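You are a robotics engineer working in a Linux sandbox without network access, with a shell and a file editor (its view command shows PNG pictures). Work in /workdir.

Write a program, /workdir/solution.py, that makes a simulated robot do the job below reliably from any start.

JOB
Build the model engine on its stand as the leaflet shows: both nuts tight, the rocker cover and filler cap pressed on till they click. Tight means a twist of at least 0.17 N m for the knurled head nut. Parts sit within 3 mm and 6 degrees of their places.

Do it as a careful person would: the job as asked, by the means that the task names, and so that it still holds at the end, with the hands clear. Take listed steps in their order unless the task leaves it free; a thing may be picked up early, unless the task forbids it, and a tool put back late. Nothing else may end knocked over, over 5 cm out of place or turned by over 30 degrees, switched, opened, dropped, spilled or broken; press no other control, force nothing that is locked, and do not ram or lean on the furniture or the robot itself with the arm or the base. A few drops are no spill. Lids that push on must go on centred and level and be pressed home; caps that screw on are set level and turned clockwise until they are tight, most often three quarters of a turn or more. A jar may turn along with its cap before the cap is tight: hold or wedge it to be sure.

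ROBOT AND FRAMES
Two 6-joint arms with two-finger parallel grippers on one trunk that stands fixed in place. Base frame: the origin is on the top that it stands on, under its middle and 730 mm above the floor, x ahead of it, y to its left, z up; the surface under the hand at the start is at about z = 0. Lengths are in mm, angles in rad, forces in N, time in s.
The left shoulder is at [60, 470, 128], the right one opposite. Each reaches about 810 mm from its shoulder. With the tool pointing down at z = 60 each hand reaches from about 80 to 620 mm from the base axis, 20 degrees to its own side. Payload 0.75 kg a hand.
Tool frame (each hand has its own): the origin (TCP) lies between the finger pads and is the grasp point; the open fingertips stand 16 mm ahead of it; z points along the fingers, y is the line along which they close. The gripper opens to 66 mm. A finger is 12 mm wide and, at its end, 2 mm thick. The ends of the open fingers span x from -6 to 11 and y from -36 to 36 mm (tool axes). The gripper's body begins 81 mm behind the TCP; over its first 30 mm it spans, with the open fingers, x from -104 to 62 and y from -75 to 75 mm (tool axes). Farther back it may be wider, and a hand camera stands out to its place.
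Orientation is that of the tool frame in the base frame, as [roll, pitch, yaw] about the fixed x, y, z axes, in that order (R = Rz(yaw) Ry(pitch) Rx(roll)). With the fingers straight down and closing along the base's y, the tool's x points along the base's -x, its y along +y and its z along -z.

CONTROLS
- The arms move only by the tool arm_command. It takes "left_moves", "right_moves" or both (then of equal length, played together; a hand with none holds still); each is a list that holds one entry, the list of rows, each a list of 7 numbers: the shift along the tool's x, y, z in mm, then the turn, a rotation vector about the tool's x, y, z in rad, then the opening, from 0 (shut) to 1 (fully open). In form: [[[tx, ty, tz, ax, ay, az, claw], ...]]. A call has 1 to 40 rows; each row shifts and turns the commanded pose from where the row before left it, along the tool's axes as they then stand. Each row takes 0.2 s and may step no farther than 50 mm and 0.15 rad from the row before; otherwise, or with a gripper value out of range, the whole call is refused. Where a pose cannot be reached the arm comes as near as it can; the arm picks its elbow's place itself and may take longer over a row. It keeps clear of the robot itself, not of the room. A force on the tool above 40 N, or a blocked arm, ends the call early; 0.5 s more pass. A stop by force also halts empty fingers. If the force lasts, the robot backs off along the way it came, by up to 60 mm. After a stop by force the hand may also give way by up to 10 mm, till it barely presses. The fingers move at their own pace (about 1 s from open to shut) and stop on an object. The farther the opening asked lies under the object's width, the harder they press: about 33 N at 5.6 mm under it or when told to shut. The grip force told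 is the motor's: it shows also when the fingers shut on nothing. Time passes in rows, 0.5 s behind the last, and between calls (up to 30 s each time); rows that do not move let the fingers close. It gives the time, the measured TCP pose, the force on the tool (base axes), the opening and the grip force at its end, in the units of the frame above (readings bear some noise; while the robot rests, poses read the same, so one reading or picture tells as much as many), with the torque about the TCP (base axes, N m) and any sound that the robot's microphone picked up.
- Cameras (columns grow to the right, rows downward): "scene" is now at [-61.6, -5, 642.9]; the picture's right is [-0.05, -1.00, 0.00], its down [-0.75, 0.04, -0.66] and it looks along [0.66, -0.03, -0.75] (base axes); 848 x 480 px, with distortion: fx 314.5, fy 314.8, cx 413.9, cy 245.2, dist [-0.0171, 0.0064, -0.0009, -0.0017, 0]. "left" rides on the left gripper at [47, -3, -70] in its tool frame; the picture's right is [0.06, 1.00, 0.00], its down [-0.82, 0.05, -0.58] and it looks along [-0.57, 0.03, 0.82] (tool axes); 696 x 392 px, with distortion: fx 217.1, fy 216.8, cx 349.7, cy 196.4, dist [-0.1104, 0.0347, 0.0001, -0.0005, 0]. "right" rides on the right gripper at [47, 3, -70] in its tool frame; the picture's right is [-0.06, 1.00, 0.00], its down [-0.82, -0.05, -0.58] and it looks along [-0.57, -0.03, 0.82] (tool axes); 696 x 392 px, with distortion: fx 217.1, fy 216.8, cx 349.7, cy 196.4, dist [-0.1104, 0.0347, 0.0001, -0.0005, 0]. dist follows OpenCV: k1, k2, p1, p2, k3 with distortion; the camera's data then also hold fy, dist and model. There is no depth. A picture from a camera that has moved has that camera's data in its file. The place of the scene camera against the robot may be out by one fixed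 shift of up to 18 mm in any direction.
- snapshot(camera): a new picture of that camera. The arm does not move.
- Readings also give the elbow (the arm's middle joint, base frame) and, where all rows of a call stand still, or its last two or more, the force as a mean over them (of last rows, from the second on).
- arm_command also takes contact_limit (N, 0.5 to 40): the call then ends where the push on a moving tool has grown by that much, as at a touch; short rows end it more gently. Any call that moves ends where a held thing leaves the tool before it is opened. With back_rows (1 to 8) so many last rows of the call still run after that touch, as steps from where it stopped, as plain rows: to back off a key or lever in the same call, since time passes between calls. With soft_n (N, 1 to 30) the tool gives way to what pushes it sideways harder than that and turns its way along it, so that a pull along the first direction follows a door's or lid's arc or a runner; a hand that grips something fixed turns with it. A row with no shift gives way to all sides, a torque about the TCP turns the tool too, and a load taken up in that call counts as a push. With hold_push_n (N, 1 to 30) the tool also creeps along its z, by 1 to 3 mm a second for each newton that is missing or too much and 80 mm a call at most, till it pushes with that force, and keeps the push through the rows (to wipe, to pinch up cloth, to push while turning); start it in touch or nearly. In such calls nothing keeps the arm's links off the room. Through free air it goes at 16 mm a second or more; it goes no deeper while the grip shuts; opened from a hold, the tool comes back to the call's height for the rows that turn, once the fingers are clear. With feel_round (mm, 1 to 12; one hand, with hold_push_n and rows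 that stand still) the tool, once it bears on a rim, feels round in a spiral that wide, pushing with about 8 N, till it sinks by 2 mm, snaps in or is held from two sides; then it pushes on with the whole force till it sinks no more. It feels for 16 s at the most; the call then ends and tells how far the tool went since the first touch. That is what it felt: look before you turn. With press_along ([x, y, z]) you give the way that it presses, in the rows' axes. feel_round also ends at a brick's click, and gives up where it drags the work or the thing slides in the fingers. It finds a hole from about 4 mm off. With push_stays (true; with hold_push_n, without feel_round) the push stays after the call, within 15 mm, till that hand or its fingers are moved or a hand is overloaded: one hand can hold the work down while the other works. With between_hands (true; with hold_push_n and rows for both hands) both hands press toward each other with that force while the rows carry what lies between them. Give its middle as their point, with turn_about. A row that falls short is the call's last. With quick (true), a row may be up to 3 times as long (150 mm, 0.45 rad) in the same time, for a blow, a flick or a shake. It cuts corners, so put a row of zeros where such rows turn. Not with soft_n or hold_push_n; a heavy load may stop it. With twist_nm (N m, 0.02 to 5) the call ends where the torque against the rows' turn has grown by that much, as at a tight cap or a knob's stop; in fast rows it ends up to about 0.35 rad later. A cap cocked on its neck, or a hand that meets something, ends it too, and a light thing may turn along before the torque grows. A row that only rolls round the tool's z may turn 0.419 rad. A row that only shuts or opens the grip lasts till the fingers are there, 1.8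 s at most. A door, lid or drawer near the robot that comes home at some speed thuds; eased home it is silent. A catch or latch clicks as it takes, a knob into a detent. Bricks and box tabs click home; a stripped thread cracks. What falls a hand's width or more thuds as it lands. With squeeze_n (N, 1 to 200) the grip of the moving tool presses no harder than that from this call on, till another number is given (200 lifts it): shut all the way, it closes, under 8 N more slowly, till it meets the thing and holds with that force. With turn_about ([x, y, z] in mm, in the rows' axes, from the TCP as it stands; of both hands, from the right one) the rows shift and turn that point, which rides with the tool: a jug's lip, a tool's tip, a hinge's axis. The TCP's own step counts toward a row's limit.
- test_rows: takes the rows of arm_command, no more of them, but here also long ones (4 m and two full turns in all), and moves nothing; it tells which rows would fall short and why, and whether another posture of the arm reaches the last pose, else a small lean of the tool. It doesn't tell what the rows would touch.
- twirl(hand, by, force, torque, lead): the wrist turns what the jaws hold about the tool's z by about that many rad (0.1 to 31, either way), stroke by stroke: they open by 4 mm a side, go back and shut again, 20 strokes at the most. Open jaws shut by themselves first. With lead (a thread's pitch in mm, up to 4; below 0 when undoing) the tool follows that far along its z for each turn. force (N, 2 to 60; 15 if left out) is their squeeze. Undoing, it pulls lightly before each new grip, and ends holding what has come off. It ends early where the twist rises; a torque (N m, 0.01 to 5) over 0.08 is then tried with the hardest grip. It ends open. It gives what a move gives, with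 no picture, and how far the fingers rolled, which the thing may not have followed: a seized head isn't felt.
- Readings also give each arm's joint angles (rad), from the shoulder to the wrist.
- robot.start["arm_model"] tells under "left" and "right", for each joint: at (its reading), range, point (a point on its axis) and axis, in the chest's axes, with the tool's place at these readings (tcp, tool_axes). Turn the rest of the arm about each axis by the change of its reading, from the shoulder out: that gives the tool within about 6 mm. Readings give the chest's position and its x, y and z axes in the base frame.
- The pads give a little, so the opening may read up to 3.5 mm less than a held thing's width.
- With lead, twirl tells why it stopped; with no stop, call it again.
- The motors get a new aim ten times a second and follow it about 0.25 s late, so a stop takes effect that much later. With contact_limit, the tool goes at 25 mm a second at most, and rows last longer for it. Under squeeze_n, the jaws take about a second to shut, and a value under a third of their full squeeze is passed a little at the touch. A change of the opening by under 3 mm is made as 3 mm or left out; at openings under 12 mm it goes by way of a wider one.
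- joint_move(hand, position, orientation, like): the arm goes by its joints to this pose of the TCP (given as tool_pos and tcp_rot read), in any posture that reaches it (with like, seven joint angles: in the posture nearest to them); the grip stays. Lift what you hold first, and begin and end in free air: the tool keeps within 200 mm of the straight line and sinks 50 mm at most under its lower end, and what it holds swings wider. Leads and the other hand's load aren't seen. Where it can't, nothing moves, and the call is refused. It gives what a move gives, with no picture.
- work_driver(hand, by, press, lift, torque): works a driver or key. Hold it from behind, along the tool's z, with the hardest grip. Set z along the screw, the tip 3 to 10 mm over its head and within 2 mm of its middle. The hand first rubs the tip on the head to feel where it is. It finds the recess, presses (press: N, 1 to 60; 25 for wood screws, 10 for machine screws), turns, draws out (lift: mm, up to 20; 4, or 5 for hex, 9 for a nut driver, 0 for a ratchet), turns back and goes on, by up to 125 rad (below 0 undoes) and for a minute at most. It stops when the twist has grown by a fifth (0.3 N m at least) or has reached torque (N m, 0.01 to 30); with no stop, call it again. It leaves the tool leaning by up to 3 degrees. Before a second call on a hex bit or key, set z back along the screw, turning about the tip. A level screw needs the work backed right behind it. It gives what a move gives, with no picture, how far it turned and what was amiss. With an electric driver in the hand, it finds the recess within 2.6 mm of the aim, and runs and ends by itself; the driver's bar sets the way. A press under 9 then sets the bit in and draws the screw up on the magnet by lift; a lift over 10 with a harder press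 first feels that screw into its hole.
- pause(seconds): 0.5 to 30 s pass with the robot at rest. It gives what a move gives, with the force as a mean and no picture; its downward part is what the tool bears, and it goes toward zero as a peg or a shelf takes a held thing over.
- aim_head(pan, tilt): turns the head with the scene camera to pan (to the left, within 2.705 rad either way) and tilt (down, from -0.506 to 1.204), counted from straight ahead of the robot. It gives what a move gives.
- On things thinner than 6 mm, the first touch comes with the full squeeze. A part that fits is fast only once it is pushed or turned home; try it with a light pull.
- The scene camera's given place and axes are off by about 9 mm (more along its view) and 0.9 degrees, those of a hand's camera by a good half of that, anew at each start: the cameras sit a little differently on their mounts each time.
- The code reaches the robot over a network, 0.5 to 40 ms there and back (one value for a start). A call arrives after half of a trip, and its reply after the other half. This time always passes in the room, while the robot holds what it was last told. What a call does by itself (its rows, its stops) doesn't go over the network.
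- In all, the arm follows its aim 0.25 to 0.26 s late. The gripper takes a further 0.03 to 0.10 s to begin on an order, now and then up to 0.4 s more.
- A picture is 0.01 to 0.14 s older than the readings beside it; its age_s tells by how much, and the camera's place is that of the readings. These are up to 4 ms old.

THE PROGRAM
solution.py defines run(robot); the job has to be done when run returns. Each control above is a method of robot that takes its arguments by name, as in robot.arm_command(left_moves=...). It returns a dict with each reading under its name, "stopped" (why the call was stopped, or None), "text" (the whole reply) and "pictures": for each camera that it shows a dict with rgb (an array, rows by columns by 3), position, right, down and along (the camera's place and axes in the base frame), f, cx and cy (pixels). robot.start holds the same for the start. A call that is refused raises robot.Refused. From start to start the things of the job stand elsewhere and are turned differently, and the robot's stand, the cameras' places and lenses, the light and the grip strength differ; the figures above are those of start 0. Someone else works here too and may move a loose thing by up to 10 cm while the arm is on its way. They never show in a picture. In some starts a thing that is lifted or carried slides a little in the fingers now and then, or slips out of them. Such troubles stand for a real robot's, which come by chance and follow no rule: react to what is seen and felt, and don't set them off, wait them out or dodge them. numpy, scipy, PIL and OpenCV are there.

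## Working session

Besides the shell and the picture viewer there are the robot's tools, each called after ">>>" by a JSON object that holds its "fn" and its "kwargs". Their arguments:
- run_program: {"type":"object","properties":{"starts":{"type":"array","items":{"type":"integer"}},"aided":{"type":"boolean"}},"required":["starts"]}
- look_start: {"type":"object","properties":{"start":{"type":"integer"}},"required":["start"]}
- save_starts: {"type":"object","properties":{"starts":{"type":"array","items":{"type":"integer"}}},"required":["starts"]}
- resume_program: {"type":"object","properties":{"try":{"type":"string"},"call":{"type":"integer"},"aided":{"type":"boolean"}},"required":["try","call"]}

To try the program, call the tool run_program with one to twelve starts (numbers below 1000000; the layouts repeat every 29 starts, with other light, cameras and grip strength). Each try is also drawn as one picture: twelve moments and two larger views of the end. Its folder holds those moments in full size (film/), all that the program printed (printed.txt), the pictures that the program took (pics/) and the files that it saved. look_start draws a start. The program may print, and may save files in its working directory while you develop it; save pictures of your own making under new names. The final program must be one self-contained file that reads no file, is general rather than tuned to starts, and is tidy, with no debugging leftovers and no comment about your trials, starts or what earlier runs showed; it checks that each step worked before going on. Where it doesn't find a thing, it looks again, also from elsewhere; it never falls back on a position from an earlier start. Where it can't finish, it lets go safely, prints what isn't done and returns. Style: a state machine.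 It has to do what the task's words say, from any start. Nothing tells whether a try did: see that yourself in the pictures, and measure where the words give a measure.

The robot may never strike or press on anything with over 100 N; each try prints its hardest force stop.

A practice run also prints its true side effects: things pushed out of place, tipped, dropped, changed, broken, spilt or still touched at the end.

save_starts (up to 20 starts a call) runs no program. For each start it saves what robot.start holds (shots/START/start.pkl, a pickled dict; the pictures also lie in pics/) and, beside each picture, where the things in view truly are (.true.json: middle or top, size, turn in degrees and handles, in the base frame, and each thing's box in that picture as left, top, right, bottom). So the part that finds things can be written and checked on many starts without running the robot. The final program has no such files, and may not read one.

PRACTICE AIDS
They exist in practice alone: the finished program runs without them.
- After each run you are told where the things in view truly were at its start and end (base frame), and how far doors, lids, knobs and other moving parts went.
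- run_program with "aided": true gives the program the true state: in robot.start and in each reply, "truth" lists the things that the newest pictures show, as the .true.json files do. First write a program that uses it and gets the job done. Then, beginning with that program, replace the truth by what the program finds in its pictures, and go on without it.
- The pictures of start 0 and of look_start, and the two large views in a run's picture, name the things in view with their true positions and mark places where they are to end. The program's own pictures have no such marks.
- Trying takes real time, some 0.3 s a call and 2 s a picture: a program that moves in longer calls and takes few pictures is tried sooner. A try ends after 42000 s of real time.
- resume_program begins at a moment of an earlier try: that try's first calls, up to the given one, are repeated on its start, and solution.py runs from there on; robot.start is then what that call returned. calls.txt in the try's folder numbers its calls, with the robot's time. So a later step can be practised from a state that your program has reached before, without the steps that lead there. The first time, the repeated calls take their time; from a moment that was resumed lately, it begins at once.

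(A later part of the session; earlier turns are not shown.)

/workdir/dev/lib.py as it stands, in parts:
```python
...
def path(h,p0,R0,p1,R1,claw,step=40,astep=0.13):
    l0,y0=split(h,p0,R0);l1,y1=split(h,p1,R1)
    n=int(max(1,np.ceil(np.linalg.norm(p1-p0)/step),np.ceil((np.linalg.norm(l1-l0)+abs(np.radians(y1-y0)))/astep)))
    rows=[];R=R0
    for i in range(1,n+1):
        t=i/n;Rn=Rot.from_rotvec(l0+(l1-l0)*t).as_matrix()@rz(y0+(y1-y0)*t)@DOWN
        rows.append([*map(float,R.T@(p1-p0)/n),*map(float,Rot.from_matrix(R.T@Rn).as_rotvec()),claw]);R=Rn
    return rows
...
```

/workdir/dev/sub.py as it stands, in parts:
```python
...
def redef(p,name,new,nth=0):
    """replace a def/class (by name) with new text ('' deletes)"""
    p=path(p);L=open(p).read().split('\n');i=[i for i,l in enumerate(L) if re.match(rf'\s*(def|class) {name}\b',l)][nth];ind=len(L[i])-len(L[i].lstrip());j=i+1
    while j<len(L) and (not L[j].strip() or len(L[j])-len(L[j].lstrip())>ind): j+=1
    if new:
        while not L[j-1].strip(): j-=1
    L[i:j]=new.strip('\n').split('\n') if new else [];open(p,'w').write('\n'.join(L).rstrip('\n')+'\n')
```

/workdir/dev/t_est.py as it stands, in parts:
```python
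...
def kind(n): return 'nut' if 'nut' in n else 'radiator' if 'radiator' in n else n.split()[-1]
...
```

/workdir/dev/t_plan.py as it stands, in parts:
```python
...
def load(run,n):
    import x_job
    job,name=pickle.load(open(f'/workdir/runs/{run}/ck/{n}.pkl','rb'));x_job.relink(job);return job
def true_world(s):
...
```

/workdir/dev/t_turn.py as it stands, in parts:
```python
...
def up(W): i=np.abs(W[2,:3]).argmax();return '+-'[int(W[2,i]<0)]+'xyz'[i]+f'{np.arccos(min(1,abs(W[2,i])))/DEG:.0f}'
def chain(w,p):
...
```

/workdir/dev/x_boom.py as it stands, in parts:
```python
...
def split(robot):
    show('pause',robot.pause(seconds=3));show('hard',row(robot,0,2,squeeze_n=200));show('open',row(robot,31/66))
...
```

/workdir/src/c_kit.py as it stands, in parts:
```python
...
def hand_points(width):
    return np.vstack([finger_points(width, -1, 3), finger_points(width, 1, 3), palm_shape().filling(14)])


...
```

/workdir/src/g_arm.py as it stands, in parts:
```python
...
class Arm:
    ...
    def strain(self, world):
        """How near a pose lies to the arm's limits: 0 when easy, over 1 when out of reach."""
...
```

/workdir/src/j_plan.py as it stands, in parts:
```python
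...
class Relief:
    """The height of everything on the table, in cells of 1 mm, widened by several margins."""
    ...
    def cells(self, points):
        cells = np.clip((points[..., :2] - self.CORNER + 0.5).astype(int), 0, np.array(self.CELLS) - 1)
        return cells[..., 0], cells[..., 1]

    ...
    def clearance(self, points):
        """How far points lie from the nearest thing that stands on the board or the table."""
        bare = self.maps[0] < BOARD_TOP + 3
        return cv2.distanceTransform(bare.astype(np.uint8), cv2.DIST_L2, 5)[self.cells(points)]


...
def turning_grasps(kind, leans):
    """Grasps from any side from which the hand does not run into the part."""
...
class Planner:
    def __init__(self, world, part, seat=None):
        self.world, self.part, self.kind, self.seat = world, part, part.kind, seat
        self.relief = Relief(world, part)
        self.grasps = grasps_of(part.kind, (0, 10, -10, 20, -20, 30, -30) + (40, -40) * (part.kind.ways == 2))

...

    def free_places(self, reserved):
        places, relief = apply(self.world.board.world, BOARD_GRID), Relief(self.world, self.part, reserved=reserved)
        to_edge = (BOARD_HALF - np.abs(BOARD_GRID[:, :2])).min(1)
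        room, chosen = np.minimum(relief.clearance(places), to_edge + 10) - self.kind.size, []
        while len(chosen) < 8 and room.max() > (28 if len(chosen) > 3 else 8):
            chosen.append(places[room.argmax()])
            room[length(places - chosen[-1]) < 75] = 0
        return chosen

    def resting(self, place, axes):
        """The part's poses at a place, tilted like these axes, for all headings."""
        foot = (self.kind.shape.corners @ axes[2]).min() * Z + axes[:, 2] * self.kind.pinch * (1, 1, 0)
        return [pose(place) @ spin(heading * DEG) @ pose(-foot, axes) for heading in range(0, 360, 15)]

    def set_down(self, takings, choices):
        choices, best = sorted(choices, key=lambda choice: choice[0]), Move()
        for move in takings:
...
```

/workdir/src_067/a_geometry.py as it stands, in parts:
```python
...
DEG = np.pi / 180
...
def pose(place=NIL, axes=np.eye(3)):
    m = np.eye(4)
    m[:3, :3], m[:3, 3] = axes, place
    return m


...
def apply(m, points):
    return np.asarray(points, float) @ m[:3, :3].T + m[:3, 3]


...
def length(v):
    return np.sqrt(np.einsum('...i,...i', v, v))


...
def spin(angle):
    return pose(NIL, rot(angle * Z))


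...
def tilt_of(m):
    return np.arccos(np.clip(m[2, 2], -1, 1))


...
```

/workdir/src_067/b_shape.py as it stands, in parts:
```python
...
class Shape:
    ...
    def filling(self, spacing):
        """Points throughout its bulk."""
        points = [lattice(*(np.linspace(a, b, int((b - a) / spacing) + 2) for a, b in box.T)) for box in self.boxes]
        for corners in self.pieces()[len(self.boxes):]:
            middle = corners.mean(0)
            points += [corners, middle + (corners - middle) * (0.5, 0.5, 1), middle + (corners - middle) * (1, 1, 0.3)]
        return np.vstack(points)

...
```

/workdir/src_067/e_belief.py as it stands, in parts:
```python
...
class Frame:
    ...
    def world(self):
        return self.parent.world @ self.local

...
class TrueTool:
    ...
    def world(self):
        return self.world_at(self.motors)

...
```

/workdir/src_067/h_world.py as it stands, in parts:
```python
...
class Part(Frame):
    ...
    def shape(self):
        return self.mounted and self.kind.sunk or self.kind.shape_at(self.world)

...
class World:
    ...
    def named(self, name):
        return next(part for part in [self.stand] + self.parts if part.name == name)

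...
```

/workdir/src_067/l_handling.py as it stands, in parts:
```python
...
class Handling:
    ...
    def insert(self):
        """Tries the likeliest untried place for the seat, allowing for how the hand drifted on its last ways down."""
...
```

>>> {"fn": "run_program", "kwargs": {"starts": [472,473,474,475], "aided": true}}

```text
start 472: the program ran to its end; ended at 436 s after 193 calls; force stops 0; side effects: none; picture: runs/068_start472/film.png
truly, at the start (base frame, mm): engine display stand middle [362.0, -39.0, 70.0], turned -90.0 degrees; model engine block middle [467.0, 125.0, 30.0], turned 85.0 degrees; model piston middle [403.0, 349.0, 12.0], turned 107.0 degrees; model piston middle [203.0, 161.0, 21.0], turned 36.0 degrees; model piston middle [465.0, 324.0, 21.0], turned 96.0 degrees; model piston middle [219.0, 260.0, 21.0], turned -129.0 degrees; model head gasket middle [392.0, 165.0, 19.0], turned -90.0 degrees; model cylinder head middle [461.0, -252.0, 28.0], turned -90.0 degrees; model air cleaner middle [236.0, -68.0, 18.0], turned 119.0 degrees; model exhaust stack middle [248.0, -338.0, 39.0], turned -129.0 degrees; model radiator core middle [452.0, 283.0, 54.0], turned -90.0 degrees; model oil filter middle [549.0, 289.0, 10.0], turned 103.0 degrees; knurled head nut middle [407.0, -351.0, 16.0], turned 11.0 degrees; knurled head nut middle [347.0, -220.0, 16.0], turned -17.0 degrees; model rocker cover middle [286.0, -394.0, 21.0], turned 2.0 degrees; model filler cap middle [455.0, -360.0, 16.0], turned 136.0 degrees
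truly, at the end (base frame, mm): engine display stand middle [362.0, -39.0, 70.0], turned -90.0 degrees; model engine block middle [362.0, -48.0, 74.0], turned -90.0 degrees; model piston middle [403.0, 349.0, 12.0], turned 107.0 degrees; model piston middle [203.0, 161.0, 21.0], turned 36.0 degrees; model piston middle [465.0, 324.0, 21.0], turned 96.0 degrees; model piston middle [219.0, 260.0, 21.0], turned -129.0 degrees; model head gasket middle [392.0, 165.0, 19.0], turned -90.0 degrees; model cylinder head middle [427.0, -80.0, 59.0], turned 74.0 degrees; model air cleaner middle [236.0, -68.0, 18.0], turned 119.0 degrees; model exhaust stack middle [248.0, -338.0, 39.0], turned -129.0 degrees; model radiator core middle [452.0, 283.0, 54.0], turned -90.0 degrees; model oil filter middle [549.0, 289.0, 10.0], turned 103.0 degrees; knurled head nut middle [407.0, -351.0, 16.0], turned 11.0 degrees; knurled head nut middle [347.0, -220.0, 16.0], turned -17.0 degrees; model rocker cover middle [286.0, -394.0, 21.0], turned 2.0 degrees; model filler cap middle [455.0, -360.0, 16.0], turned 136.0 degrees
DROPPED block 0
DROPPED head 56
LEFT ['head', 'rocker cover'] the head is out of reach

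start 473: the program ran to its end; ended at 824 s after 555 calls; force stops 0; side effects: none; picture: runs/068_start473/film.png
truly, at the start (base frame, mm): engine display stand middle [362.0, -39.0, 70.0], turned -90.0 degrees; model engine block middle [477.0, 165.0, 30.0], turned -90.0 degrees; model piston middle [279.0, 264.0, 21.0], turned -113.0 degrees; model piston middle [406.0, 360.0, 10.0], turned -177.0 degrees; model piston middle [177.0, 125.0, 10.0], turned 82.0 degrees; model piston middle [277.0, 40.0, 21.0], turned 155.0 degrees; model head gasket middle [392.0, 165.0, 19.0], turned -90.0 degrees; model cylinder head middle [461.0, -252.0, 28.0], turned -90.0 degrees; model air cleaner middle [365.0, -426.0, 18.0], turned 12.0 degrees; model exhaust stack middle [415.0, -423.0, 39.0], turned 21.0 degrees; model radiator core middle [452.0, 283.0, 54.0], turned -90.0 degrees; model oil filter middle [291.0, 211.0, 26.0], turned 175.0 degrees; knurled head nut middle [225.0, 21.0, 16.0], turned -80.0 degrees; knurled head nut middle [487.0, -416.0, 16.0], turned 138.0 degrees; model rocker cover middle [258.0, -331.0, 21.0], turned 41.0 degrees; model filler cap middle [275.0, -63.0, 16.0], turned -123.0 degrees
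truly, at the end (base frame, mm): engine display stand middle [362.0, -39.0, 70.0], turned -90.0 degrees; model engine block middle [362.0, -47.0, 74.0], turned -90.0 degrees; model piston middle [279.0, 264.0, 21.0], turned -113.0 degrees; model piston middle [406.0, 360.0, 10.0], turned -177.0 degrees; model piston middle [177.0, 125.0, 10.0], turned 82.0 degrees; model piston middle [277.0, 40.0, 21.0], turned 155.0 degrees; model head gasket middle [384.0, 167.0, 19.0], turned -78.0 degrees; model cylinder head middle [366.0, -47.0, 114.0], turned -89.0 degrees; model air cleaner middle [365.0, -426.0, 18.0], turned 12.0 degrees; model exhaust stack middle [415.0, -423.0, 39.0], turned 21.0 degrees; model radiator core middle [452.0, 283.0, 54.0], turned -90.0 degrees; model oil filter middle [291.0, 211.0, 26.0], turned 175.0 degrees; knurled head nut middle [225.0, 21.0, 16.0], turned -80.0 degrees; knurled head nut middle [487.0, -416.0, 16.0], turned 138.0 degrees; model rocker cover middle [362.0, -47.0, 127.0], turned 91.0 degrees; model filler cap middle [275.0, -63.0, 16.0], turned -123.0 degrees
DROPPED block 90
DROPPED head 90
LEFT [] stopped in row 5 (right hand): the held thing left the tool; the commanded pose is now the measured one

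start 474: the program ran to its end; ended at 498 s after 807 calls; force stops 0; side effects: none; picture: runs/068_start474/film.png
truly, at the start (base frame, mm): engine display stand middle [405.0, -30.0, 70.0], turned 95.0 degrees; model engine block middle [477.0, 165.0, 30.0], turned -90.0 degrees; model piston middle [467.0, 349.0, 10.0], turned 1.0 degrees; model piston middle [541.0, 286.0, 12.0], turned -168.0 degrees; model piston middle [218.0, -52.0, 21.0], turned 65.0 degrees; model piston middle [242.0, 173.0, 21.0], turned 54.0 degrees; model head gasket middle [392.0, 165.0, 19.0], turned -90.0 degrees; model cylinder head middle [461.0, -252.0, 28.0], turned -90.0 degrees; model air cleaner middle [259.0, -400.0, 18.0], turned -180.0 degrees; model exhaust stack middle [335.0, -375.0, 39.0], turned 38.0 degrees; model radiator core middle [452.0, 283.0, 54.0], turned -90.0 degrees; model oil filter middle [315.0, 267.0, 26.0], turned -76.0 degrees; knurled head nut middle [277.0, -113.0, 16.0], turned -80.0 degrees; knurled head nut middle [246.0, -344.0, 16.0], turned -23.0 degrees; model rocker cover middle [490.0, -378.0, 21.0], turned 123.0 degrees; model filler cap middle [310.0, -271.0, 16.0], turned -132.0 degrees
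truly, at the end (base frame, mm): engine display stand middle [405.0, -30.0, 70.0], turned 95.0 degrees; model engine block middle [405.0, -23.0, 74.0], turned 95.0 degrees; model piston middle [467.0, 349.0, 10.0], turned 1.0 degrees; model piston middle [541.0, 286.0, 12.0], turned -168.0 degrees; model piston middle [218.0, -52.0, 21.0], turned 65.0 degrees; model piston middle [242.0, 173.0, 21.0], turned 54.0 degrees; model head gasket middle [392.0, 165.0, 19.0], turned -90.0 degrees; model cylinder head middle [401.0, -22.0, 114.0], turned 95.0 degrees; model air cleaner middle [259.0, -400.0, 18.0], turned -180.0 degrees; model exhaust stack middle [335.0, -375.0, 39.0], turned 38.0 degrees; model radiator core middle [452.0, 283.0, 54.0], turned -90.0 degrees; model oil filter middle [315.0, 267.0, 26.0], turned -76.0 degrees; knurled head nut middle [277.0, -113.0, 16.0], turned -80.0 degrees; knurled head nut middle [246.0, -344.0, 16.0], turned -23.0 degrees; model rocker cover middle [554.0, -352.0, 17.0], turned 99.0 degrees; model filler cap middle [310.0, -271.0, 16.0], turned -132.0 degrees
DROPPED block 56
DROPPED head 10
DROPPED rocker cover 90
LEFT ['rocker cover'] the rocker cover is out of reach

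start 475: the program ran to its end; ended at 221 s after 108 calls; force stops 0; side effects: none; picture: runs/068_start475/film.png
truly, at the start (base frame, mm): engine display stand middle [390.0, -51.0, 70.0], turned -69.0 degrees; model engine block middle [477.0, 165.0, 30.0], turned -90.0 degrees; model piston middle [406.0, 353.0, 10.0], turned -9.0 degrees; model piston middle [323.0, 106.0, 21.0], turned -124.0 degrees; model piston middle [352.0, 277.0, 21.0], turned -47.0 degrees; model piston middle [217.0, 47.0, 21.0], turned 153.0 degrees; model head gasket middle [392.0, 165.0, 19.0], turned -90.0 degrees; model cylinder head middle [461.0, -252.0, 28.0], turned -90.0 degrees; model air cleaner middle [295.0, -397.0, 18.0], turned 28.0 degrees; model exhaust stack middle [315.0, -210.0, 39.0], turned -90.0 degrees; model radiator core middle [452.0, 283.0, 54.0], turned -90.0 degrees; model oil filter middle [217.0, 199.0, 26.0], turned 131.0 degrees; knurled head nut middle [204.0, -37.0, 16.0], turned -104.0 degrees; knurled head nut middle [269.0, -119.0, 16.0], turned -102.0 degrees; model rocker cover middle [410.0, -436.0, 19.0], turned -33.0 degrees; model filler cap middle [345.0, -298.0, 16.0], turned -35.0 degrees
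truly, at the end (base frame, mm): engine display stand middle [390.0, -51.0, 70.0], turned -69.0 degrees; model engine block middle [502.0, 67.0, 30.0], turned -90.0 degrees; model piston middle [406.0, 353.0, 10.0], turned -9.0 degrees; model piston middle [323.0, 106.0, 21.0], turned -124.0 degrees; model piston middle [352.0, 277.0, 21.0], turned -47.0 degrees; model piston middle [217.0, 47.0, 21.0], turned 153.0 degrees; model head gasket middle [392.0, 165.0, 19.0], turned -90.0 degrees; model cylinder head middle [461.0, -252.0, 28.0], turned -90.0 degrees; model air cleaner middle [295.0, -397.0, 18.0], turned 28.0 degrees; model exhaust stack middle [315.0, -210.0, 39.0], turned -90.0 degrees; model radiator core middle [452.0, 283.0, 54.0], turned -90.0 degrees; model oil filter middle [217.0, 199.0, 26.0], turned 131.0 degrees; knurled head nut middle [204.0, -37.0, 16.0], turned -104.0 degrees; knurled head nut middle [269.0, -119.0, 16.0], turned -102.0 degrees; model rocker cover middle [410.0, -436.0, 19.0], turned -33.0 degrees; model filler cap middle [345.0, -298.0, 16.0], turned -35.0 degrees
DROPPED block 180
LEFT ['block', 'head', 'rocker cover'] the block is out of reach
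```

```bash
cd /workdir && for s in 472 473 474 475; do echo "--- $s"; grep -E "==|ADOPT (head|block|rock)|move|Setback|DROPPED|LET GO" runs/068_start$s/log.txt | awk '/DROPPED|LET GO/{n=1} n' | cut -c1-190 | grep -v CHOOSE | head -42; done; python3 - <<'EOF'
import cv2,glob,numpy as np
T=[]
for s in (472,474,475):
    F=sorted(glob.glob(f'/workdir/runs/068_start{s}/pics/[0-9]*.png'),key=lambda f:int(f.split('/')[-1].split('_')[0]))
    H=[f for f in F if 'scene' not in f][-1:];S=[f for f in F if 'scene' in f][-1]
    T.append(np.hstack([cv2.resize(cv2.imread(f),(696,392)) for f in [S]+H]))
cv2.imwrite('/tmp/a.png',np.vstack(T))
EOF
```

```text
--- 472
LET GO at 105.69691744728927
DROPPED 0.5 me [428.2  34.9 138.1] z117.1 y87.9 T0.4 | true [475.0, -43.0, 30.0] [9.0, 51.0] y-63.0 T0
Setback: injected drop
== [82] t=171 real=172 RECOVER block me [425.6  36.1 160.6] z139.6 y87.6 T0.5 | true [475.0, -43.0, 30.0] [9.0, 51.0] y-63.0 T0
== [85] t=179 real=177 SEARCH block me [425.3  36.4 160.7] z139.7 y87.5 T0.6 | true [475.0, -43.0, 30.0] [9.0, 51.0] y-63.0 T0
  ADOPT block 0.89 True me [478.1 -40.9  29.1] z8.1 y117.1 T0.2 | true [475.0, -43.0, 30.0] [9.0, 51.0] y-63.0 T0
== [92] t=198 real=205 PICK block me [478.1 -40.9  29.1] z8.1 y117.1 T0.2 | true [475.0, -43.0, 30.0] [9.0, 51.0] y-63.0 T0
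   move block left cost 2.3 mounts True lean [30, 30] goal [364.6 -45.4  52.3] T0
== [104] t=217 real=226 INSERT block me [476.9 -40.5  66.9] z45.9 y116.2 T0.1 | true [474.0, -43.0, 67.0] [45.0, 88.0] y-64.0 T0
== [140] t=256 real=324 CHECK block me [364.3 -44.9  73.6] z52.6 y90.1 T0.1 | true [362.0, -48.0, 74.0] [53.0, 95.0] y-90.0 T0
== [142] t=258 real=327 PICK head me [ 463.3 -250.6   22.6] z9.1 y-89.9 T0.3 | true [461.0, -252.0, 28.0] [9.0, 47.0] y-90.0 T0
   move head right cost 1.4 mounts True lean [10, 10] goal [364.7 -45.5  96.1] T0
== [154] t=273 real=343 INSERT head me [ 462.8 -251.3   56.5] z43.1 y-89.3 T1.3 | true [460.0, -253.0, 62.0] [42.0, 82.0] y-89.0 T1
LET GO at 84.56929578836791
DROPPED 0.46 me [ 439.9 -159.9  144.3] z130.9 y-89.5 T1.2 | true [427.0, -80.0, 59.0] [3.0, 114.0] y74.0 T56
Setback: injected drop
== [164] t=301 real=375 RECOVER head me [ 438.1 -161.3  171.4] z157.9 y-89.5 T1.4 | true [427.0, -80.0, 59.0] [3.0, 114.0] y74.0 T56
== [167] t=309 real=380 SEARCH head me [ 437.8 -161.1  172.2] z158.8 y-89.9 T1.4 | true [427.0, -80.0, 59.0] [3.0, 114.0] y74.0 T56
  ADOPT head 0.47 True me [425.3 -76.3  56.9] z46.1 y74.3 T54.2 | true [427.0, -80.0, 59.0] [3.0, 114.0] y74.0 T56
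Setback: the head is out of reach
== [176] t=347 real=437 RECOVER head 
== [176] t=347 real=437 SEARCH head 
  ADOPT head 0.50 True me [426.  -78.3  55.5] z44.8 y73.8 T54.6 | true [427.0, -80.0, 59.0] [3.0, 114.0] y74.0 T56
Setback: the head is out of reach
== [183] t=381 real=480 RECOVER head 
== [183] t=381 real=480 SEARCH head 
  ADOPT head 0.36 True me [423.9 -77.6  53.7] z42.9 y70.4 T53.5 | true [427.0, -80.0, 59.0] [3.0, 114.0] y74.0 T56
Setback: the head is out of reach
== [193] t=436 real=555 RECOVER head 
--- 473
LET GO at 100.46368448337067
DROPPED 0.35 me [439.1 118.6 130.8] z110.9 y139.8 T18.5 | true [274.0, 99.0, 35.0] [9.0, 61.0] y-168.0 T90
Setback: injected drop
== [83] t=163 real=168 RECOVER block me [439.3 117.9 153.1] z133.1 y139.9 T18.5 | true [274.0, 99.0, 35.0] [9.0, 61.0] y-168.0 T90
== [86] t=170 real=173 SEARCH block me [439.1 118.8 152.6] z132.6 y140.0 T18.4 | true [274.0, 99.0, 35.0] [9.0, 61.0] y-168.0 T90
  ADOPT block 0.77 True me [274.8  93.4  54. ] z54.2 y11.8 T90.7 | true [274.0, 99.0, 35.0] [9.0, 61.0] y-168.0 T90
== [134] t=191 real=215 PICK block me [274.8  93.4  54. ] z54.2 y11.8 T90.7 | true [274.0, 99.0, 35.0] [9.0, 61.0] y-168.0 T90
   move block right cost 9.6 mounts False lean [45, 45] goal [ 302.9 -233.4   73.9] T90
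== [175] t=206 real=226 PICK block me [274.6 100.8  35.1] z35.1 y11.8 T90.1 | true [274.0, 99.0, 35.0] [9.0, 61.0] y-168.0 T90
   move block right cost 9.5 mounts False lean [45, 45] goal [ 302.8 -233.3   73.9] T90
== [186] t=217 real=241 SET_DOWN block me [274.   99.9  66.6] z66.6 y11.8 T90.0 | true [273.0, 98.0, 66.0] [40.0, 93.0] y-168.0 T90
== [195] t=233 real=265 PICK block me [ 323.2 -229.    74.2] z74.2 y-79.6 T90.0 | true [323.0, -230.0, 74.0] [9.0, 139.0] y-71.0 T90
   move block right cost 3.8 mounts False lean [45, 45] goal [ 332.  -225.2    8.9] T0
== [206] t=247 real=282 SET_DOWN block me [ 322.3 -228.4  107.4] z107.4 y-89.6 T90.1 | true [322.0, -230.0, 107.0] [42.0, 173.0] y102.0 T90
== [215] t=261 real=304 PICK block me [ 332.  -224.3   29.8] z8.8 y75.3 T0.0 | true [331.0, -226.0, 30.0] [9.0, 51.0] y-105.0 T0
   move block right cost 0.6 mounts True lean [0, 0] goal [362.2 -45.   52.5] T0
== [226] t=272 real=319 INSERT block me [ 329.7 -224.5   63.9] z42.9 y75.5 T0.5 | true [330.0, -226.0, 64.0] [43.0, 86.0] y-105.0 T0
== [261] t=311 real=410 CHECK block me [362.1 -44.9  73.5] z52.5 y89.6 T0.1 | true [362.0, -47.0, 75.0] [53.0, 96.0] y-90.0 T2
== [263] t=313 real=412 PICK head me [ 460.8 -250.    23. ] z9.5 y-90.0 T0.2 | true [461.0, -252.0, 28.0] [9.0, 47.0] y-90.0 T0
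   move head right cost 1.4 mounts True lean [10, 10] goal [361.8 -44.9  96. ] T0
== [274] t=327 real=429 INSERT head me [ 461.2 -251.5   56.1] z42.6 y-90.0 T0.5 | true [461.0, -253.0, 61.0] [41.0, 80.0] y-90.0 T0
LET GO at 105.32703155305633
DROPPED 0.22 me [ 458.8 -232.5  145.4] z131.9 y-89.8 T0.4 | true [387.0, -239.0, 74.0] [9.0, 139.0] y21.0 T90
Setback: injected drop
== [284] t=355 real=465 RECOVER head me [ 459.1 -232.1  171. ] z157.6 y-89.9 T0.4 | true [387.0, -239.0, 74.0] [9.0, 139.0] y21.0 T90
== [287] t=363 real=470 SEARCH head me [ 459.1 -232.1  171.1] z157.7 y-89.9 T0.4 | true [387.0, -239.0, 74.0] [9.0, 139.0] y21.0 T90
  ADOPT head 0.32 True me [ 543.4 -175.4   66.7] z68.9 y83.6 T89.9 | true [387.0, -239.0, 74.0] [9.0, 139.0] y21.0 T90
  ADOPT head 0.33 True me [ 544.4 -159.7   70.6] z74.4 y87.6 T91.8 | true [387.0, -239.0, 74.0] [9.0, 139.0] y21.0 T90
  ADOPT head 0.44 True me [ 382.6 -238.8   73.6] z73.6 y-44.1 T90.1 | true [387.0, -239.0, 74.0] [9.0, 139.0] y21.0 T90
== [321] t=528 real=701 PICK head me [ 382.6 -238.8   73.6] z73.6 y-44.1 T90.1 | true [387.0, -239.0, 74.0] [9.0, 139.0] y21.0 T90
   move head right cost 7.1 mounts False lean [0, 0] goal [ 321.3 -225.2   73.9] T90
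== [325] t=541 real=710 SEARCH head me [ 382.6 -238.8   73.6] z73.6 y-44.1 T90.1 | true [387.0, -239.0, 74.0] [9.0, 139.0] y21.0 T90
  ADOPT head 0.41 True me [ 382.  -239.4   73.8] z73.7 y-152.3 T89.5 | true [387.0, -239.0, 74.0] [9.0, 139.0] y21.0 T90
== [337] t=605 real=802 PICK head me [ 382.  -239.5   73.8] z73.7 y-152.3 T89.5 | true [387.0, -239.0, 74.0] [9.0, 139.0] y21.0 T90
   move head right cost 7.1 mounts False lean [0, 0] goal [ 321.4 -225.3   73.9] T90
== [348] t=631 real=824 SET_DOWN head me [ 381.3 -240.4  106.5] z106.7 y-2.7 T90.4 | true [386.0, -240.0, 107.0] [41.0, 172.0] y-18.0 T90
== [358] t=642 real=845 PICK head me [ 333.3 -228.5   73.9] z73.9 y-49.2 T90.0 | true [339.0, -230.0, 74.0] [9.0, 139.0] y-18.0 T90
   move head right cost 4.5 mounts False lean [45, 45] goal [ 332.5 -225.2    8.9] T0
== [369] t=655 real=859 SET_DOWN head me [ 318.6 -232.5  106.5] z109.3 y11.7 T102.8 | true [339.0, -232.0, 108.0] [43.0, 173.0] y55.0 T90
== [378] t=671 real=881 PICK head me [ 333.5 -222.9   22.6] z9.1 y-15.4 T0.2 | true [334.0, -225.0, 28.0] [9.0, 47.0] y-15.0 T0
   move head right cost 1.3 mounts True lean [10, 10] goal [362.2 -45.1  96.1] T0
== [389] t=686 real=897 INSERT head me [ 333.  -223.4   57.2] z43.7 y-15.4 T0.5 | true [333.0, -225.0, 62.0] [43.0, 81.0] y-15.0 T0
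--- 474
LET GO at 93.74202892158293
DROPPED 0.34 me [466.7 147.4 132.4] z112.5 y134.5 T18.2 | true [547.0, 142.0, 77.0] [9.0, 145.0] y-36.0 T56
Setback: injected drop
== [78] t=150 real=160 RECOVER block me [467.2 149.2 156.8] z136.8 y134.6 T17.9 | true [547.0, 142.0, 77.0] [9.0, 145.0] y-36.0 T56
== [81] t=158 real=165 SEARCH block me [468.2 148.7 154.9] z134.9 y134.6 T18.2 | true [547.0, 142.0, 77.0] [9.0, 145.0] y-36.0 T56
  ADOPT block 0.84 True me [551.6 141.9  77.4] z65.4 y144.7 T55.4 | true [547.0, 142.0, 77.0] [9.0, 145.0] y-36.0 T56
== [88] t=175 real=191 PICK block me [551.6 141.9  77.4] z65.4 y144.7 T55.4 | true [547.0, 142.0, 77.0] [9.0, 145.0] y-36.0 T56
   move block left cost 12.6 mounts True lean [26, 30] goal [407.7 -22.5  52.8] T0
== [102] t=200 real=215 INSERT block me [550.2 141.7 109.1] z97.1 y144.0 T55.1 | true [546.0, 141.0, 109.0] [41.0, 176.0] y-36.0 T55
== [136] t=237 real=296 CHECK block me [407.8 -22.9  73.8] z52.8 y-84.8 T0.1 | true [405.0, -23.0, 74.0] [53.0, 96.0] y95.0 T1
== [138] t=239 real=298 PICK head me [ 464.6 -252.6   22.7] z9.2 y-90.0 T0.1 | true [461.0, -252.0, 28.0] [9.0, 47.0] y-90.0 T0
   move head right cost 1.0 mounts True lean [0, 0] goal [407.8 -23.1  96.3] T0
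== [150] t=254 real=315 INSERT head me [ 465.2 -252.8   58.3] z44.8 y-89.8 T0.8 | true [461.0, -252.0, 63.0] [43.0, 83.0] y-90.0 T1
LET GO at 75.62355205320247
DROPPED 0.46 me [ 492.1 -140.5  142.8] z129.3 y-5.0 T0.6 | true [476.0, -169.0, 33.0] [6.0, 60.0] y-6.0 T10
Setback: injected drop
== [160] t=285 real=345 RECOVER head me [ 492.7 -141.   167.8] z154.4 y-5.0 T0.8 | true [476.0, -169.0, 33.0] [6.0, 60.0] y-6.0 T10
== [163] t=292 real=349 SEARCH head me [ 492.7 -141.   167.8] z154.4 y-5.0 T0.8 | true [476.0, -169.0, 33.0] [6.0, 60.0] y-6.0 T10
  ADOPT head 0.80 True me [ 480.7 -168.7   26.9] z13.1 y-6.6 T8.8 | true [476.0, -169.0, 33.0] [6.0, 60.0] y-6.0 T10
== [169] t=309 real=380 PICK head me [ 480.7 -168.7   26.9] z13.1 y-6.6 T8.8 | true [476.0, -169.0, 33.0] [6.0, 60.0] y-6.0 T10
   move head right cost 2.5 mounts False lean [18, 15] goal [ 426.1 -247.5    8.9] T0
== [180] t=329 real=402 SET_DOWN head me [ 478.6 -168.5   60.1] z46.2 y-7.2 T9.1 | true [474.0, -169.0, 65.0] [38.0, 92.0] y-7.0 T9
== [190] t=342 real=424 PICK head me [ 424.  -244.7   22.4] z8.9 y29.7 T0.2 | true [420.0, -245.0, 28.0] [9.0, 47.0] y30.0 T0
   move head right cost 0.9 mounts True lean [0, 0] goal [408.3 -22.9  96.4] T0
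== [201] t=352 real=440 INSERT head me [ 424.2 -243.1   57.6] z44.1 y29.4 T0.2 | true [419.0, -243.0, 63.0] [44.0, 82.0] y29.0 T0
== [233] t=390 real=526 CHECK head me [404.8 -23.3 109.8] z96.3 y95.3 T0.1 | true [401.0, -22.0, 114.0] [95.0, 133.0] y95.0 T0
== [235] t=392 real=528 PICK rocker cover me [ 494.8 -378.6   18.5] z10.0 y123.7 T0.5 | true [490.0, -378.0, 21.0] [9.0, 33.0] y123.0 T0
   move rocker cover right cost 1.8 mounts True lean [10, 10] goal [408.4 -22.6 116.1] T0
== [246] t=406 real=543 INSERT rocker cover me [ 494.1 -379.6   53. ] z44.5 y123.7 T0.6 | true [489.0, -379.0, 56.0] [44.0, 68.0] y124.0 T0
LET GO at 110.56337407948517
DROPPED 0.28 me [ 506.7 -296.2  137.3] z128.8 y116.6 T2.1 | true [554.0, -352.0, 17.0] [0.0, 34.0] y99.0 T90
Setback: injected drop
== [256] t=433 real=565 RECOVER rocker cover me [ 506.2 -296.2  162.9] z154.4 y116.7 T2.0 | true [554.0, -352.0, 17.0] [0.0, 34.0] y99.0 T90
== [259] t=439 real=569 SEARCH rocker cover me [ 506.5 -296.4  163.9] z155.4 y116.6 T2.2 | true [554.0, -352.0, 17.0] [0.0, 34.0] y99.0 T90
  ADOPT rocker cover 0.82 True me [ 561.7 -352.2   18.3] z18.5 y99.1 T91.8 | true [554.0, -352.0, 17.0] [0.0, 34.0] y99.0 T90
Setback: the rocker cover is out of reach
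== [405] t=452 real=601 RECOVER rocker cover 
== [405] t=452 real=601 SEARCH rocker cover 
  ADOPT rocker cover 0.82 True me [ 561.8 -352.1   18. ] z18.3 y99.1 T91.7 | true [554.0, -352.0, 17.0] [0.0, 34.0] y99.0 T90
Setback: the rocker cover is out of reach
== [607] t=470 real=639 RECOVER rocker cover 
== [607] t=470 real=639 SEARCH rocker cover 
--- 475
LET GO at 110.21266026567801
DROPPED 0.37 me [448.4  60.6 134.3] z113.3 y94.1 T1.7 | true [502.0, 67.0, 30.0] [9.0, 51.0] y-90.0 T180
Setback: injected drop
== [84] t=154 real=165 RECOVER block me [448.   60.3 160.9] z139.9 y94.0 T1.6 | true [502.0, 67.0, 30.0] [9.0, 51.0] y-90.0 T180
== [87] t=162 real=170 SEARCH block me [448.6  59.1 159.4] z138.4 y94.2 T1.3 | true [502.0, 67.0, 30.0] [9.0, 51.0] y-90.0 T180
  ADOPT block 0.88 True me [503.4  63.4  30.3] z51.3 y88.8 T179.4 | true [502.0, 67.0, 30.0] [9.0, 51.0] y-90.0 T180
Setback: the block is out of reach
== [94] t=180 real=195 RECOVER block 
== [94] t=180 real=195 SEARCH block 
  ADOPT block 0.80 True me [503.6  63.7  30.2] z51.2 y-91.2 T179.8 | true [502.0, 67.0, 30.0] [9.0, 51.0] y-90.0 T180
Setback: the block is out of reach
== [101] t=201 real=220 RECOVER block 
== [101] t=201 real=220 SEARCH block 
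  ADOPT block 0.81 True me [503.3  63.7  30.6] z51.6 y-91.1 T178.9 | true [502.0, 67.0, 30.0] [9.0, 51.0] y-90.0 T180
Setback: the block is out of reach
== [108] t=221 real=243 RECOVER block 
```

View /tmp/a.png

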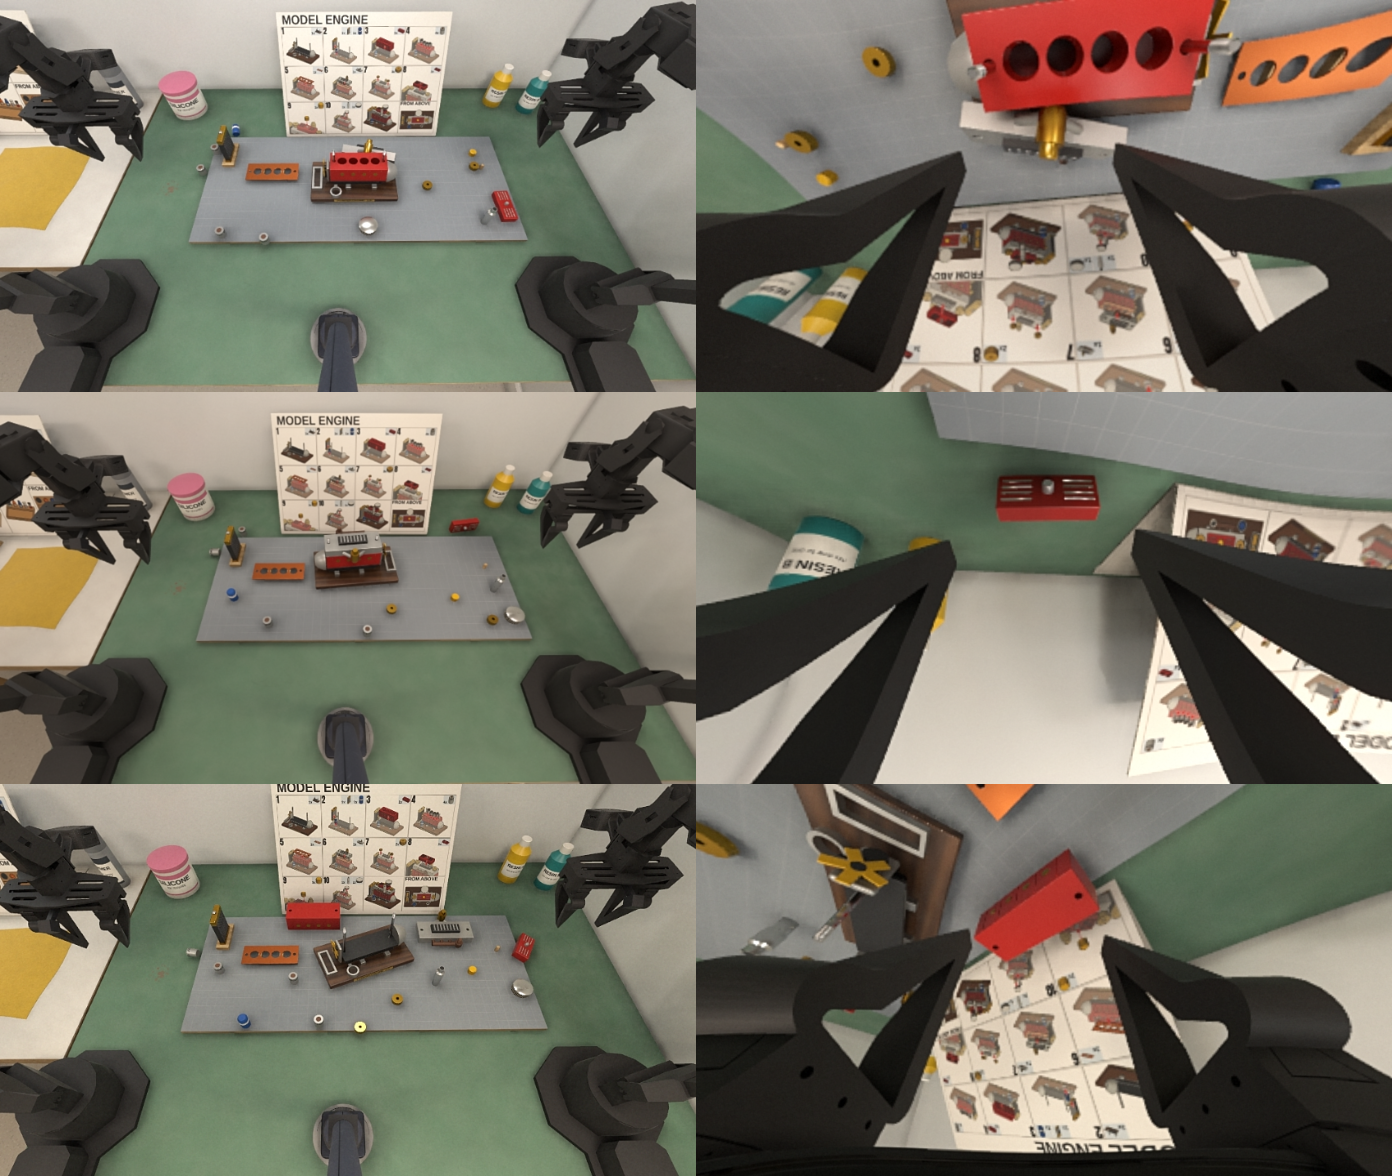

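```bash
cd /workdir && grep CHOOSE runs/068_start47[245]/log.txt | cut -c1-110; cat > dev/t_why.py <<'EOF'
# why a part has no grasp: t_why.py RUN CK NAME
import sys;sys.path[:0]=['/workdir/dev','/workdir/src']
from t_turn import *
def why(run,ck,name):
    job=load(run,ck);w=job.world;p=w.named(name);print(run,p.found,p.middle,up(p.world),'leaflet',w.leaflet.world[:3,3],'board',w.board.world[:3,3])
    P=Planner(w,p,w.stand.world@pose(HEAD_TOP*Z));rows=[]
    for g in turning_grasps(p.kind,np.arange(-180,180,7.5)):
        for turn in p.kind.alike:
            T=p.world@turn@g.tool
            if T[2,2]>-.6 or abs(T[2,1])>.72: continue
            for a in w.arms:
                st=max(a.strain(T),a.strain(pose(40*Z)@T))
                if st>1.5: continue
                H=hand_points(g.opening);pts=apply(T,H)+3*Z;d=P.relief.maps[0][P.relief.cells(pts)]-pts[:,2];bad=d>0
                rows.append((int(bad.sum()),a.side,round(st,2),g.width,round(180-tilt_of(T)/DEG),H[d.argmax()],pts[d.argmax()],round(d.max(),1)))
    for r in sorted(rows,key=lambda r:r[:1])[:6]: print('  ',*r)
    print('  ',chain(w,p))
if __name__=='__main__':
    a=sys.argv[1:]
    for i in range(0,len(a),3): why(*a[i:i+3])
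EOF
```

```text
runs/068_start472/log.txt:== [60] t=129 real=128 CHOOSE block 
runs/068_start472/log.txt:== [92] t=198 real=205 CHOOSE block me [478.1 -40.9  29.1] z8.1 y117.1 T0.2 | true [
runs/068_start472/log.txt:== [142] t=258 real=326 CHOOSE head 
runs/068_start472/log.txt:== [176] t=347 real=436 CHOOSE head me [425.3 -76.3  56.9] z46.1 y74.3 T54.2 | true 
runs/068_start472/log.txt:== [183] t=381 real=479 CHOOSE head 
runs/068_start472/log.txt:== [193] t=436 real=555 CHOOSE head 
runs/068_start474/log.txt:== [54] t=103 real=107 CHOOSE block 
runs/068_start474/log.txt:== [57] t=110 real=114 CHOOSE block me [491.2 193.5  30.3] z9.3 y89.4 T0.1 | true [4
runs/068_start474/log.txt:== [88] t=175 real=191 CHOOSE block me [551.6 141.9  77.4] z65.4 y144.7 T55.4 | true
runs/068_start474/log.txt:== [138] t=239 real=298 CHOOSE head 
runs/068_start474/log.txt:== [169] t=309 real=379 CHOOSE head me [ 480.7 -168.7   26.9] z13.1 y-6.6 T8.8 | tru
runs/068_start474/log.txt:== [190] t=342 real=424 CHOOSE head me [ 424.  -244.7   22.4] z8.9 y29.7 T0.2 | true
runs/068_start474/log.txt:== [235] t=392 real=528 CHOOSE rocker cover 
runs/068_start474/log.txt:== [265] t=452 real=586 CHOOSE rocker cover me [ 561.7 -352.2   18.3] z18.5 y99.1 T9
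runs/068_start474/log.txt:== [413] t=470 real=620 CHOOSE rocker cover 
runs/068_start474/log.txt:== [613] t=490 real=657 CHOOSE rocker cover 
runs/068_start475/log.txt:== [60] t=111 real=116 CHOOSE block 
runs/068_start475/log.txt:== [63] t=117 real=123 CHOOSE block me [456.5 115.6  30.4] z9.4 y88.9 T0.2 | true [4
runs/068_start475/log.txt:== [94] t=180 real=195 CHOOSE block me [503.4  63.4  30.3] z51.3 y88.8 T179.4 | true
runs/068_start475/log.txt:== [101] t=201 real=220 CHOOSE block 
runs/068_start475/log.txt:== [108] t=221 real=243 CHOOSE block 
```

```bash
cd /workdir && python3 dev/t_why.py 068_start472 176 head 068_start474 265 "rocker cover" 068_start475 94 block 067_start461 104 radiator
```

```text
068_start472 False [427.3 -76.9  54. ] +y36 leaflet [540.5 -70.5  -0.3] board [364.2 -45.7  -0.1]
   16 left 0.53 20 52 [  7.7  40.3 -31.5] [391.    6.1  58.2] 36.8
   19 left 0.74 20 47 [ -2.3  43.  -38.5] [388.8  14.2  59.2] 35.8
   22 left 0.54 20 52 [ -2.2 -40.3 -31.5] [391.3   6.5  57.9] 37.1
   27 left 0.54 20 43 [-13.4  43.  -38.5] [390.5  18.5  58.3] 36.7
   30 left 0.73 20 47 [  8.9 -43.  -38.5] [389.6  15.4  58.5] 36.5
   32 left 0.08 20 40 [  7.4  37.2 -24.5] [389.4 -11.5  59.8] 35.2
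   +y36 NO
068_start474 True [ 561.7 -352.2   18.3] -y2 leaflet [542.3 -29.5   1. ] board [366.3 -47.4  -0.1]
   24 right 0.0 17 30 [ 30.  77. -78.] [ 621.7 -252.8   87.2] 62.8
   26 right 0.0 17 15 [-38. -77. -78.] [ 622.3 -259.    99.4] 50.6
   26 right 0.0 17 23 [-38. -77. -78.] [ 621.1 -249.7   90.6] 59.4
   26 right 0.0 17 23 [ 30.  77. -78.] [ 622.8 -261.6   95.6] 54.4
   27 right 0.0 17 30 [-38. -77. -78.] [ 620.1 -241.7   80.7] 74.3
   27 right 0.0 17 38 [ 30.  77. -78.] [ 620.7 -245.1   77.7] 77.3
   -y2 NO
068_start475 False [503.4  63.4  30.3] -z1 leaflet [540.9 -62.8  -2.3] board [361.9 -48.7  -0.1]
   0 left 0.95 52 8 [-4.5 35.  16.5] [468.6  70.4  27.1] -18.1
   0 left 0.25 52 15 [-4.5 35.  16.5] [468.5  69.6  26.3] -17.3
   0 left 0.0 52 23 [-4.5 35.  16.5] [468.5  68.7  25.6] -16.6
   0 left 0.0 52 30 [-4.5 35.  16.5] [468.5  67.7  25.1] -16.1
   0 right 1.19 52 37 [ -4.5 -35.   16.5] [468.4  61.6  24.7] -15.7
   0 left 0.0 52 38 [-4.5 35.  16.5] [468.5  66.6  24.7] -15.7
   -z1 NO
067_start461 True [501.7 193.3  16.9] +x4 leaflet [530.9 -47.9  -0.9] board [355.4 -46.4   0. ]
   33 left 0.0 56 27 [ 5.2 33.  16.5] [543.2 163.6  16.7] 14.3
   33 left 0.0 56 27 [ 5.2 33.  16.5] [543.2 163.6  16.7] 14.3
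   35 left 0.0 56 12 [ 5.2 33.  16.5] [542.2 163.4  15.6] 15.4
   35 left 0.0 56 20 [ 5.2 33.  16.5] [542.7 163.5  16.1] 14.9
   35 left 0.0 56 35 [ 2.  33.  16.5] [540.9 163.3  15.5] 15.5
   35 left 0.0 56 42 [ 2.  33.  16.5] [541.4 163.4  15.8] 15.2
   +x4 NO
```

```bash
cd /workdir && cat > /tmp/t1.py <<'EOF'
import sys;sys.path[:0]=['/workdir/dev','/workdir/src']
from t_turn import *
job=load('068_start475',94);w=job.world;p=w.named('block');P=Planner(w,p,w.stand.world@pose(DECK_TOP*Z))
print(P.free_places(()));places=apply(w.board.world,BOARD_GRID);print(BOARD_GRID.min(0),BOARD_GRID.max(0),len(BOARD_GRID))
to_edge = (BOARD_HALF - np.abs(BOARD_GRID[:, :2])).min(1);print(np.minimum(P.relief.clearance(places),to_edge+10).max(),p.kind.size)
for s in range(5000,5020):
    w=true_world(s);p=w.named('block');R=Relief(w,p);places=apply(w.board.world,BOARD_GRID);print(round(np.minimum(R.clearance(places),to_edge+10).max()),end=' ')
EOF
python3 /tmp/t1.py
```

```text
[]
[-150. -370.    9.] [150. 370.   9.] 2325
71.36279296875 70.00714249274856
95 90 107 73 85 83 70 83 85 100 80 90 81 87 81 85 95 80 70 110 
```

```bash
cd /workdir && cat > /tmp/e.py <<'EOF'
import sys;sys.path.insert(0,'/workdir/dev');from sub import *
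redef('j_plan','free_places','''
    def free_places(self, reserved):
        places, relief = apply(self.world.board.world, BOARD_GRID), Relief(self.world, self.part, reserved=reserved)
        to_edge, size = (BOARD_HALF - np.abs(BOARD_GRID[:, :2])).min(1), self.kind.size
        room, chosen = np.minimum(relief.clearance(places), to_edge + 10), []
        while len(chosen) < 8 and room.max() > (size + 28 if len(chosen) > 3 else min(size, 45) + 8):
            chosen.append(places[room.argmax()])
            room[length(places - chosen[-1]) < 75] = 0
        return chosen
''')
redef('j_plan','resting','''
    def resting(self, place, axes):
        """The part's poses at a place, tilted like these axes, for all headings in which it has room."""
        foot = (self.kind.shape.corners @ axes[2]).min() * Z + axes[:, 2] * self.kind.pinch * (1, 1, 0)
        poses = [pose(place) @ spin(heading * DEG) @ pose(-foot, axes) for heading in range(0, 360, 15)]
        return [rest for rest in poses if self.relief.room(apply(rest, self.bulk) + Z, 0) >= 7]
''')
sub('j_plan',"""        self.relief = Relief(world, part)
        self.grasps""","""        self.relief, self.bulk = Relief(world, part), part.kind.shape.filling(10)
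        self.grasps""")
EOF
python3 /tmp/e.py; grep -n "def filling" -A8 src/b_shape.py; python3 dev/t_why.py 068_start475 94 block | tail -1; python3 dev/t_turn.py bloc rock head
```

```text
94:    def filling(self, spacing):
95-        """Points throughout its bulk."""
96-        points = [lattice(*(np.linspace(a, b, int((b - a) / spacing) + 2) for a, b in box.T)) for box in self.boxes]
97-        for corners in self.pieces()[len(self.boxes):]:
98-            middle = corners.mean(0)
99-            points += [corners, middle + (corners - middle) * (0.5, 0.5, 1), middle + (corners - middle) * (1, 1, 0.3)]
100-        return np.vstack(points)
101-
102-    def edges(self, eye):
   -z1 l9.8/w52/38,53 1s > -x0 r4.6/w52/45,45 1s > +z0 r0.9/w52/0,0 0s
448 block +y30 r12.3/w42/47,52 1s > +x0 r3.8/w52/45,45 1s > +z0 r0.7/w52/0,1 0s
448 rocke -z24 r11.1/w34/47,45 2s > +x0 r3.7/w34/45,45 2s > +z0 r0.6/w34/0,1 0s
448 head +z19 r2.6/w52/19,0 1s > +z0 r0.7/w52/0,1 0s
449 block +z0 l2.5/w52/30,30 0s
451 block +z0 l2.4/w52/30,30 0s
451 rocke +z5 r1.3/w34/14,10 0s
451 head +z0 r2.0/w52/20,20 0s
453 head +z21 r3.0/w52/21,15 1s > +z0 r0.6/w52/0,0 0s
454 block +z0 l2.0/w52/20,20 0s
454 rocke -z13 r10.1/w34/25,53 2s > -x0 r3.7/w34/52,38 2s > +z0 r0.5/w34/0,0 0s
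454 head +z0 r3.5/w52/30,30 0s
460 block +z4 l2.1/w52/24,20 0s
460 rocke -z26 l11.0/w34/48,45 2s > -x0 l4.3/w34/52,38 2s > +z0 r0.6/w34/0,0 0s
460 head +z38 r5.5/w52/45,15 1s > +z0 r1.2/w52/10,10 0s
461 block +y0 r9.4/w42/45,45 1s > +x0 r3.7/w52/45,45 1s > +z0 r0.6/w52/0,0 0s
461 rocke -z23 r10.9/w34/41,53 2s > +x0 r3.7/w34/45,45 1s > +z0 r0.6/w34/0,0 0s
461 head +z32 r4.8/w52/39,15 1s > +z0 r1.3/w52/10,10 0s
462 block -y19 l10.7/w42/40,52 1s > +x0 l4.2/w52/45,45 1s > +z0 r0.6/w52/0,0 0s
463 block +z15 l3.9/w52/21,15 1s > +z0 l1.8/w52/20,20 0s
463 rocke +z25 r5.0/w34/33,15 1s > +z0 r0.4/w34/0,0 0s
463 head +z8 r1.2/w52/1,8 1s > +z0 r0.4/w52/0,0 0s
464 block +z0 l1.7/w52/0,0 0s
464 rocke +z0 r0.6/w34/0,0 0s
464 head +z14 r1.8/w52/10,15 1s > +z0 r0.5/w52/0,0 0s
465 block +z13 l3.8/w52/13,0 1s > +z0 l2.0/w52/20,20 0s
465 rocke +y8 l10.9/w17/33,52 2s > -x0 l4.3/w34/52,38 1s > +z0 r0.6/w34/0,0 0s
465 head -z11 r10.2/w52/43,45 1s > +x0 r4.5/w52/45,45 1s > +z0 r1.3/w52/10,10 0s
468 block +y1 r9.4/w42/45,45 2s > -x0 r3.7/w52/52,38 1s > +z0 r0.5/w52/0,0 0s
468 rocke -z6 r10.1/w34/45,45 2s > -x0 r3.7/w34/45,45 1s > +z0 r0.6/w34/0,0 0s
468 head +z0 r2.3/w52/0,0 1s > +z0 r1.5/w52/10,10 0s
```

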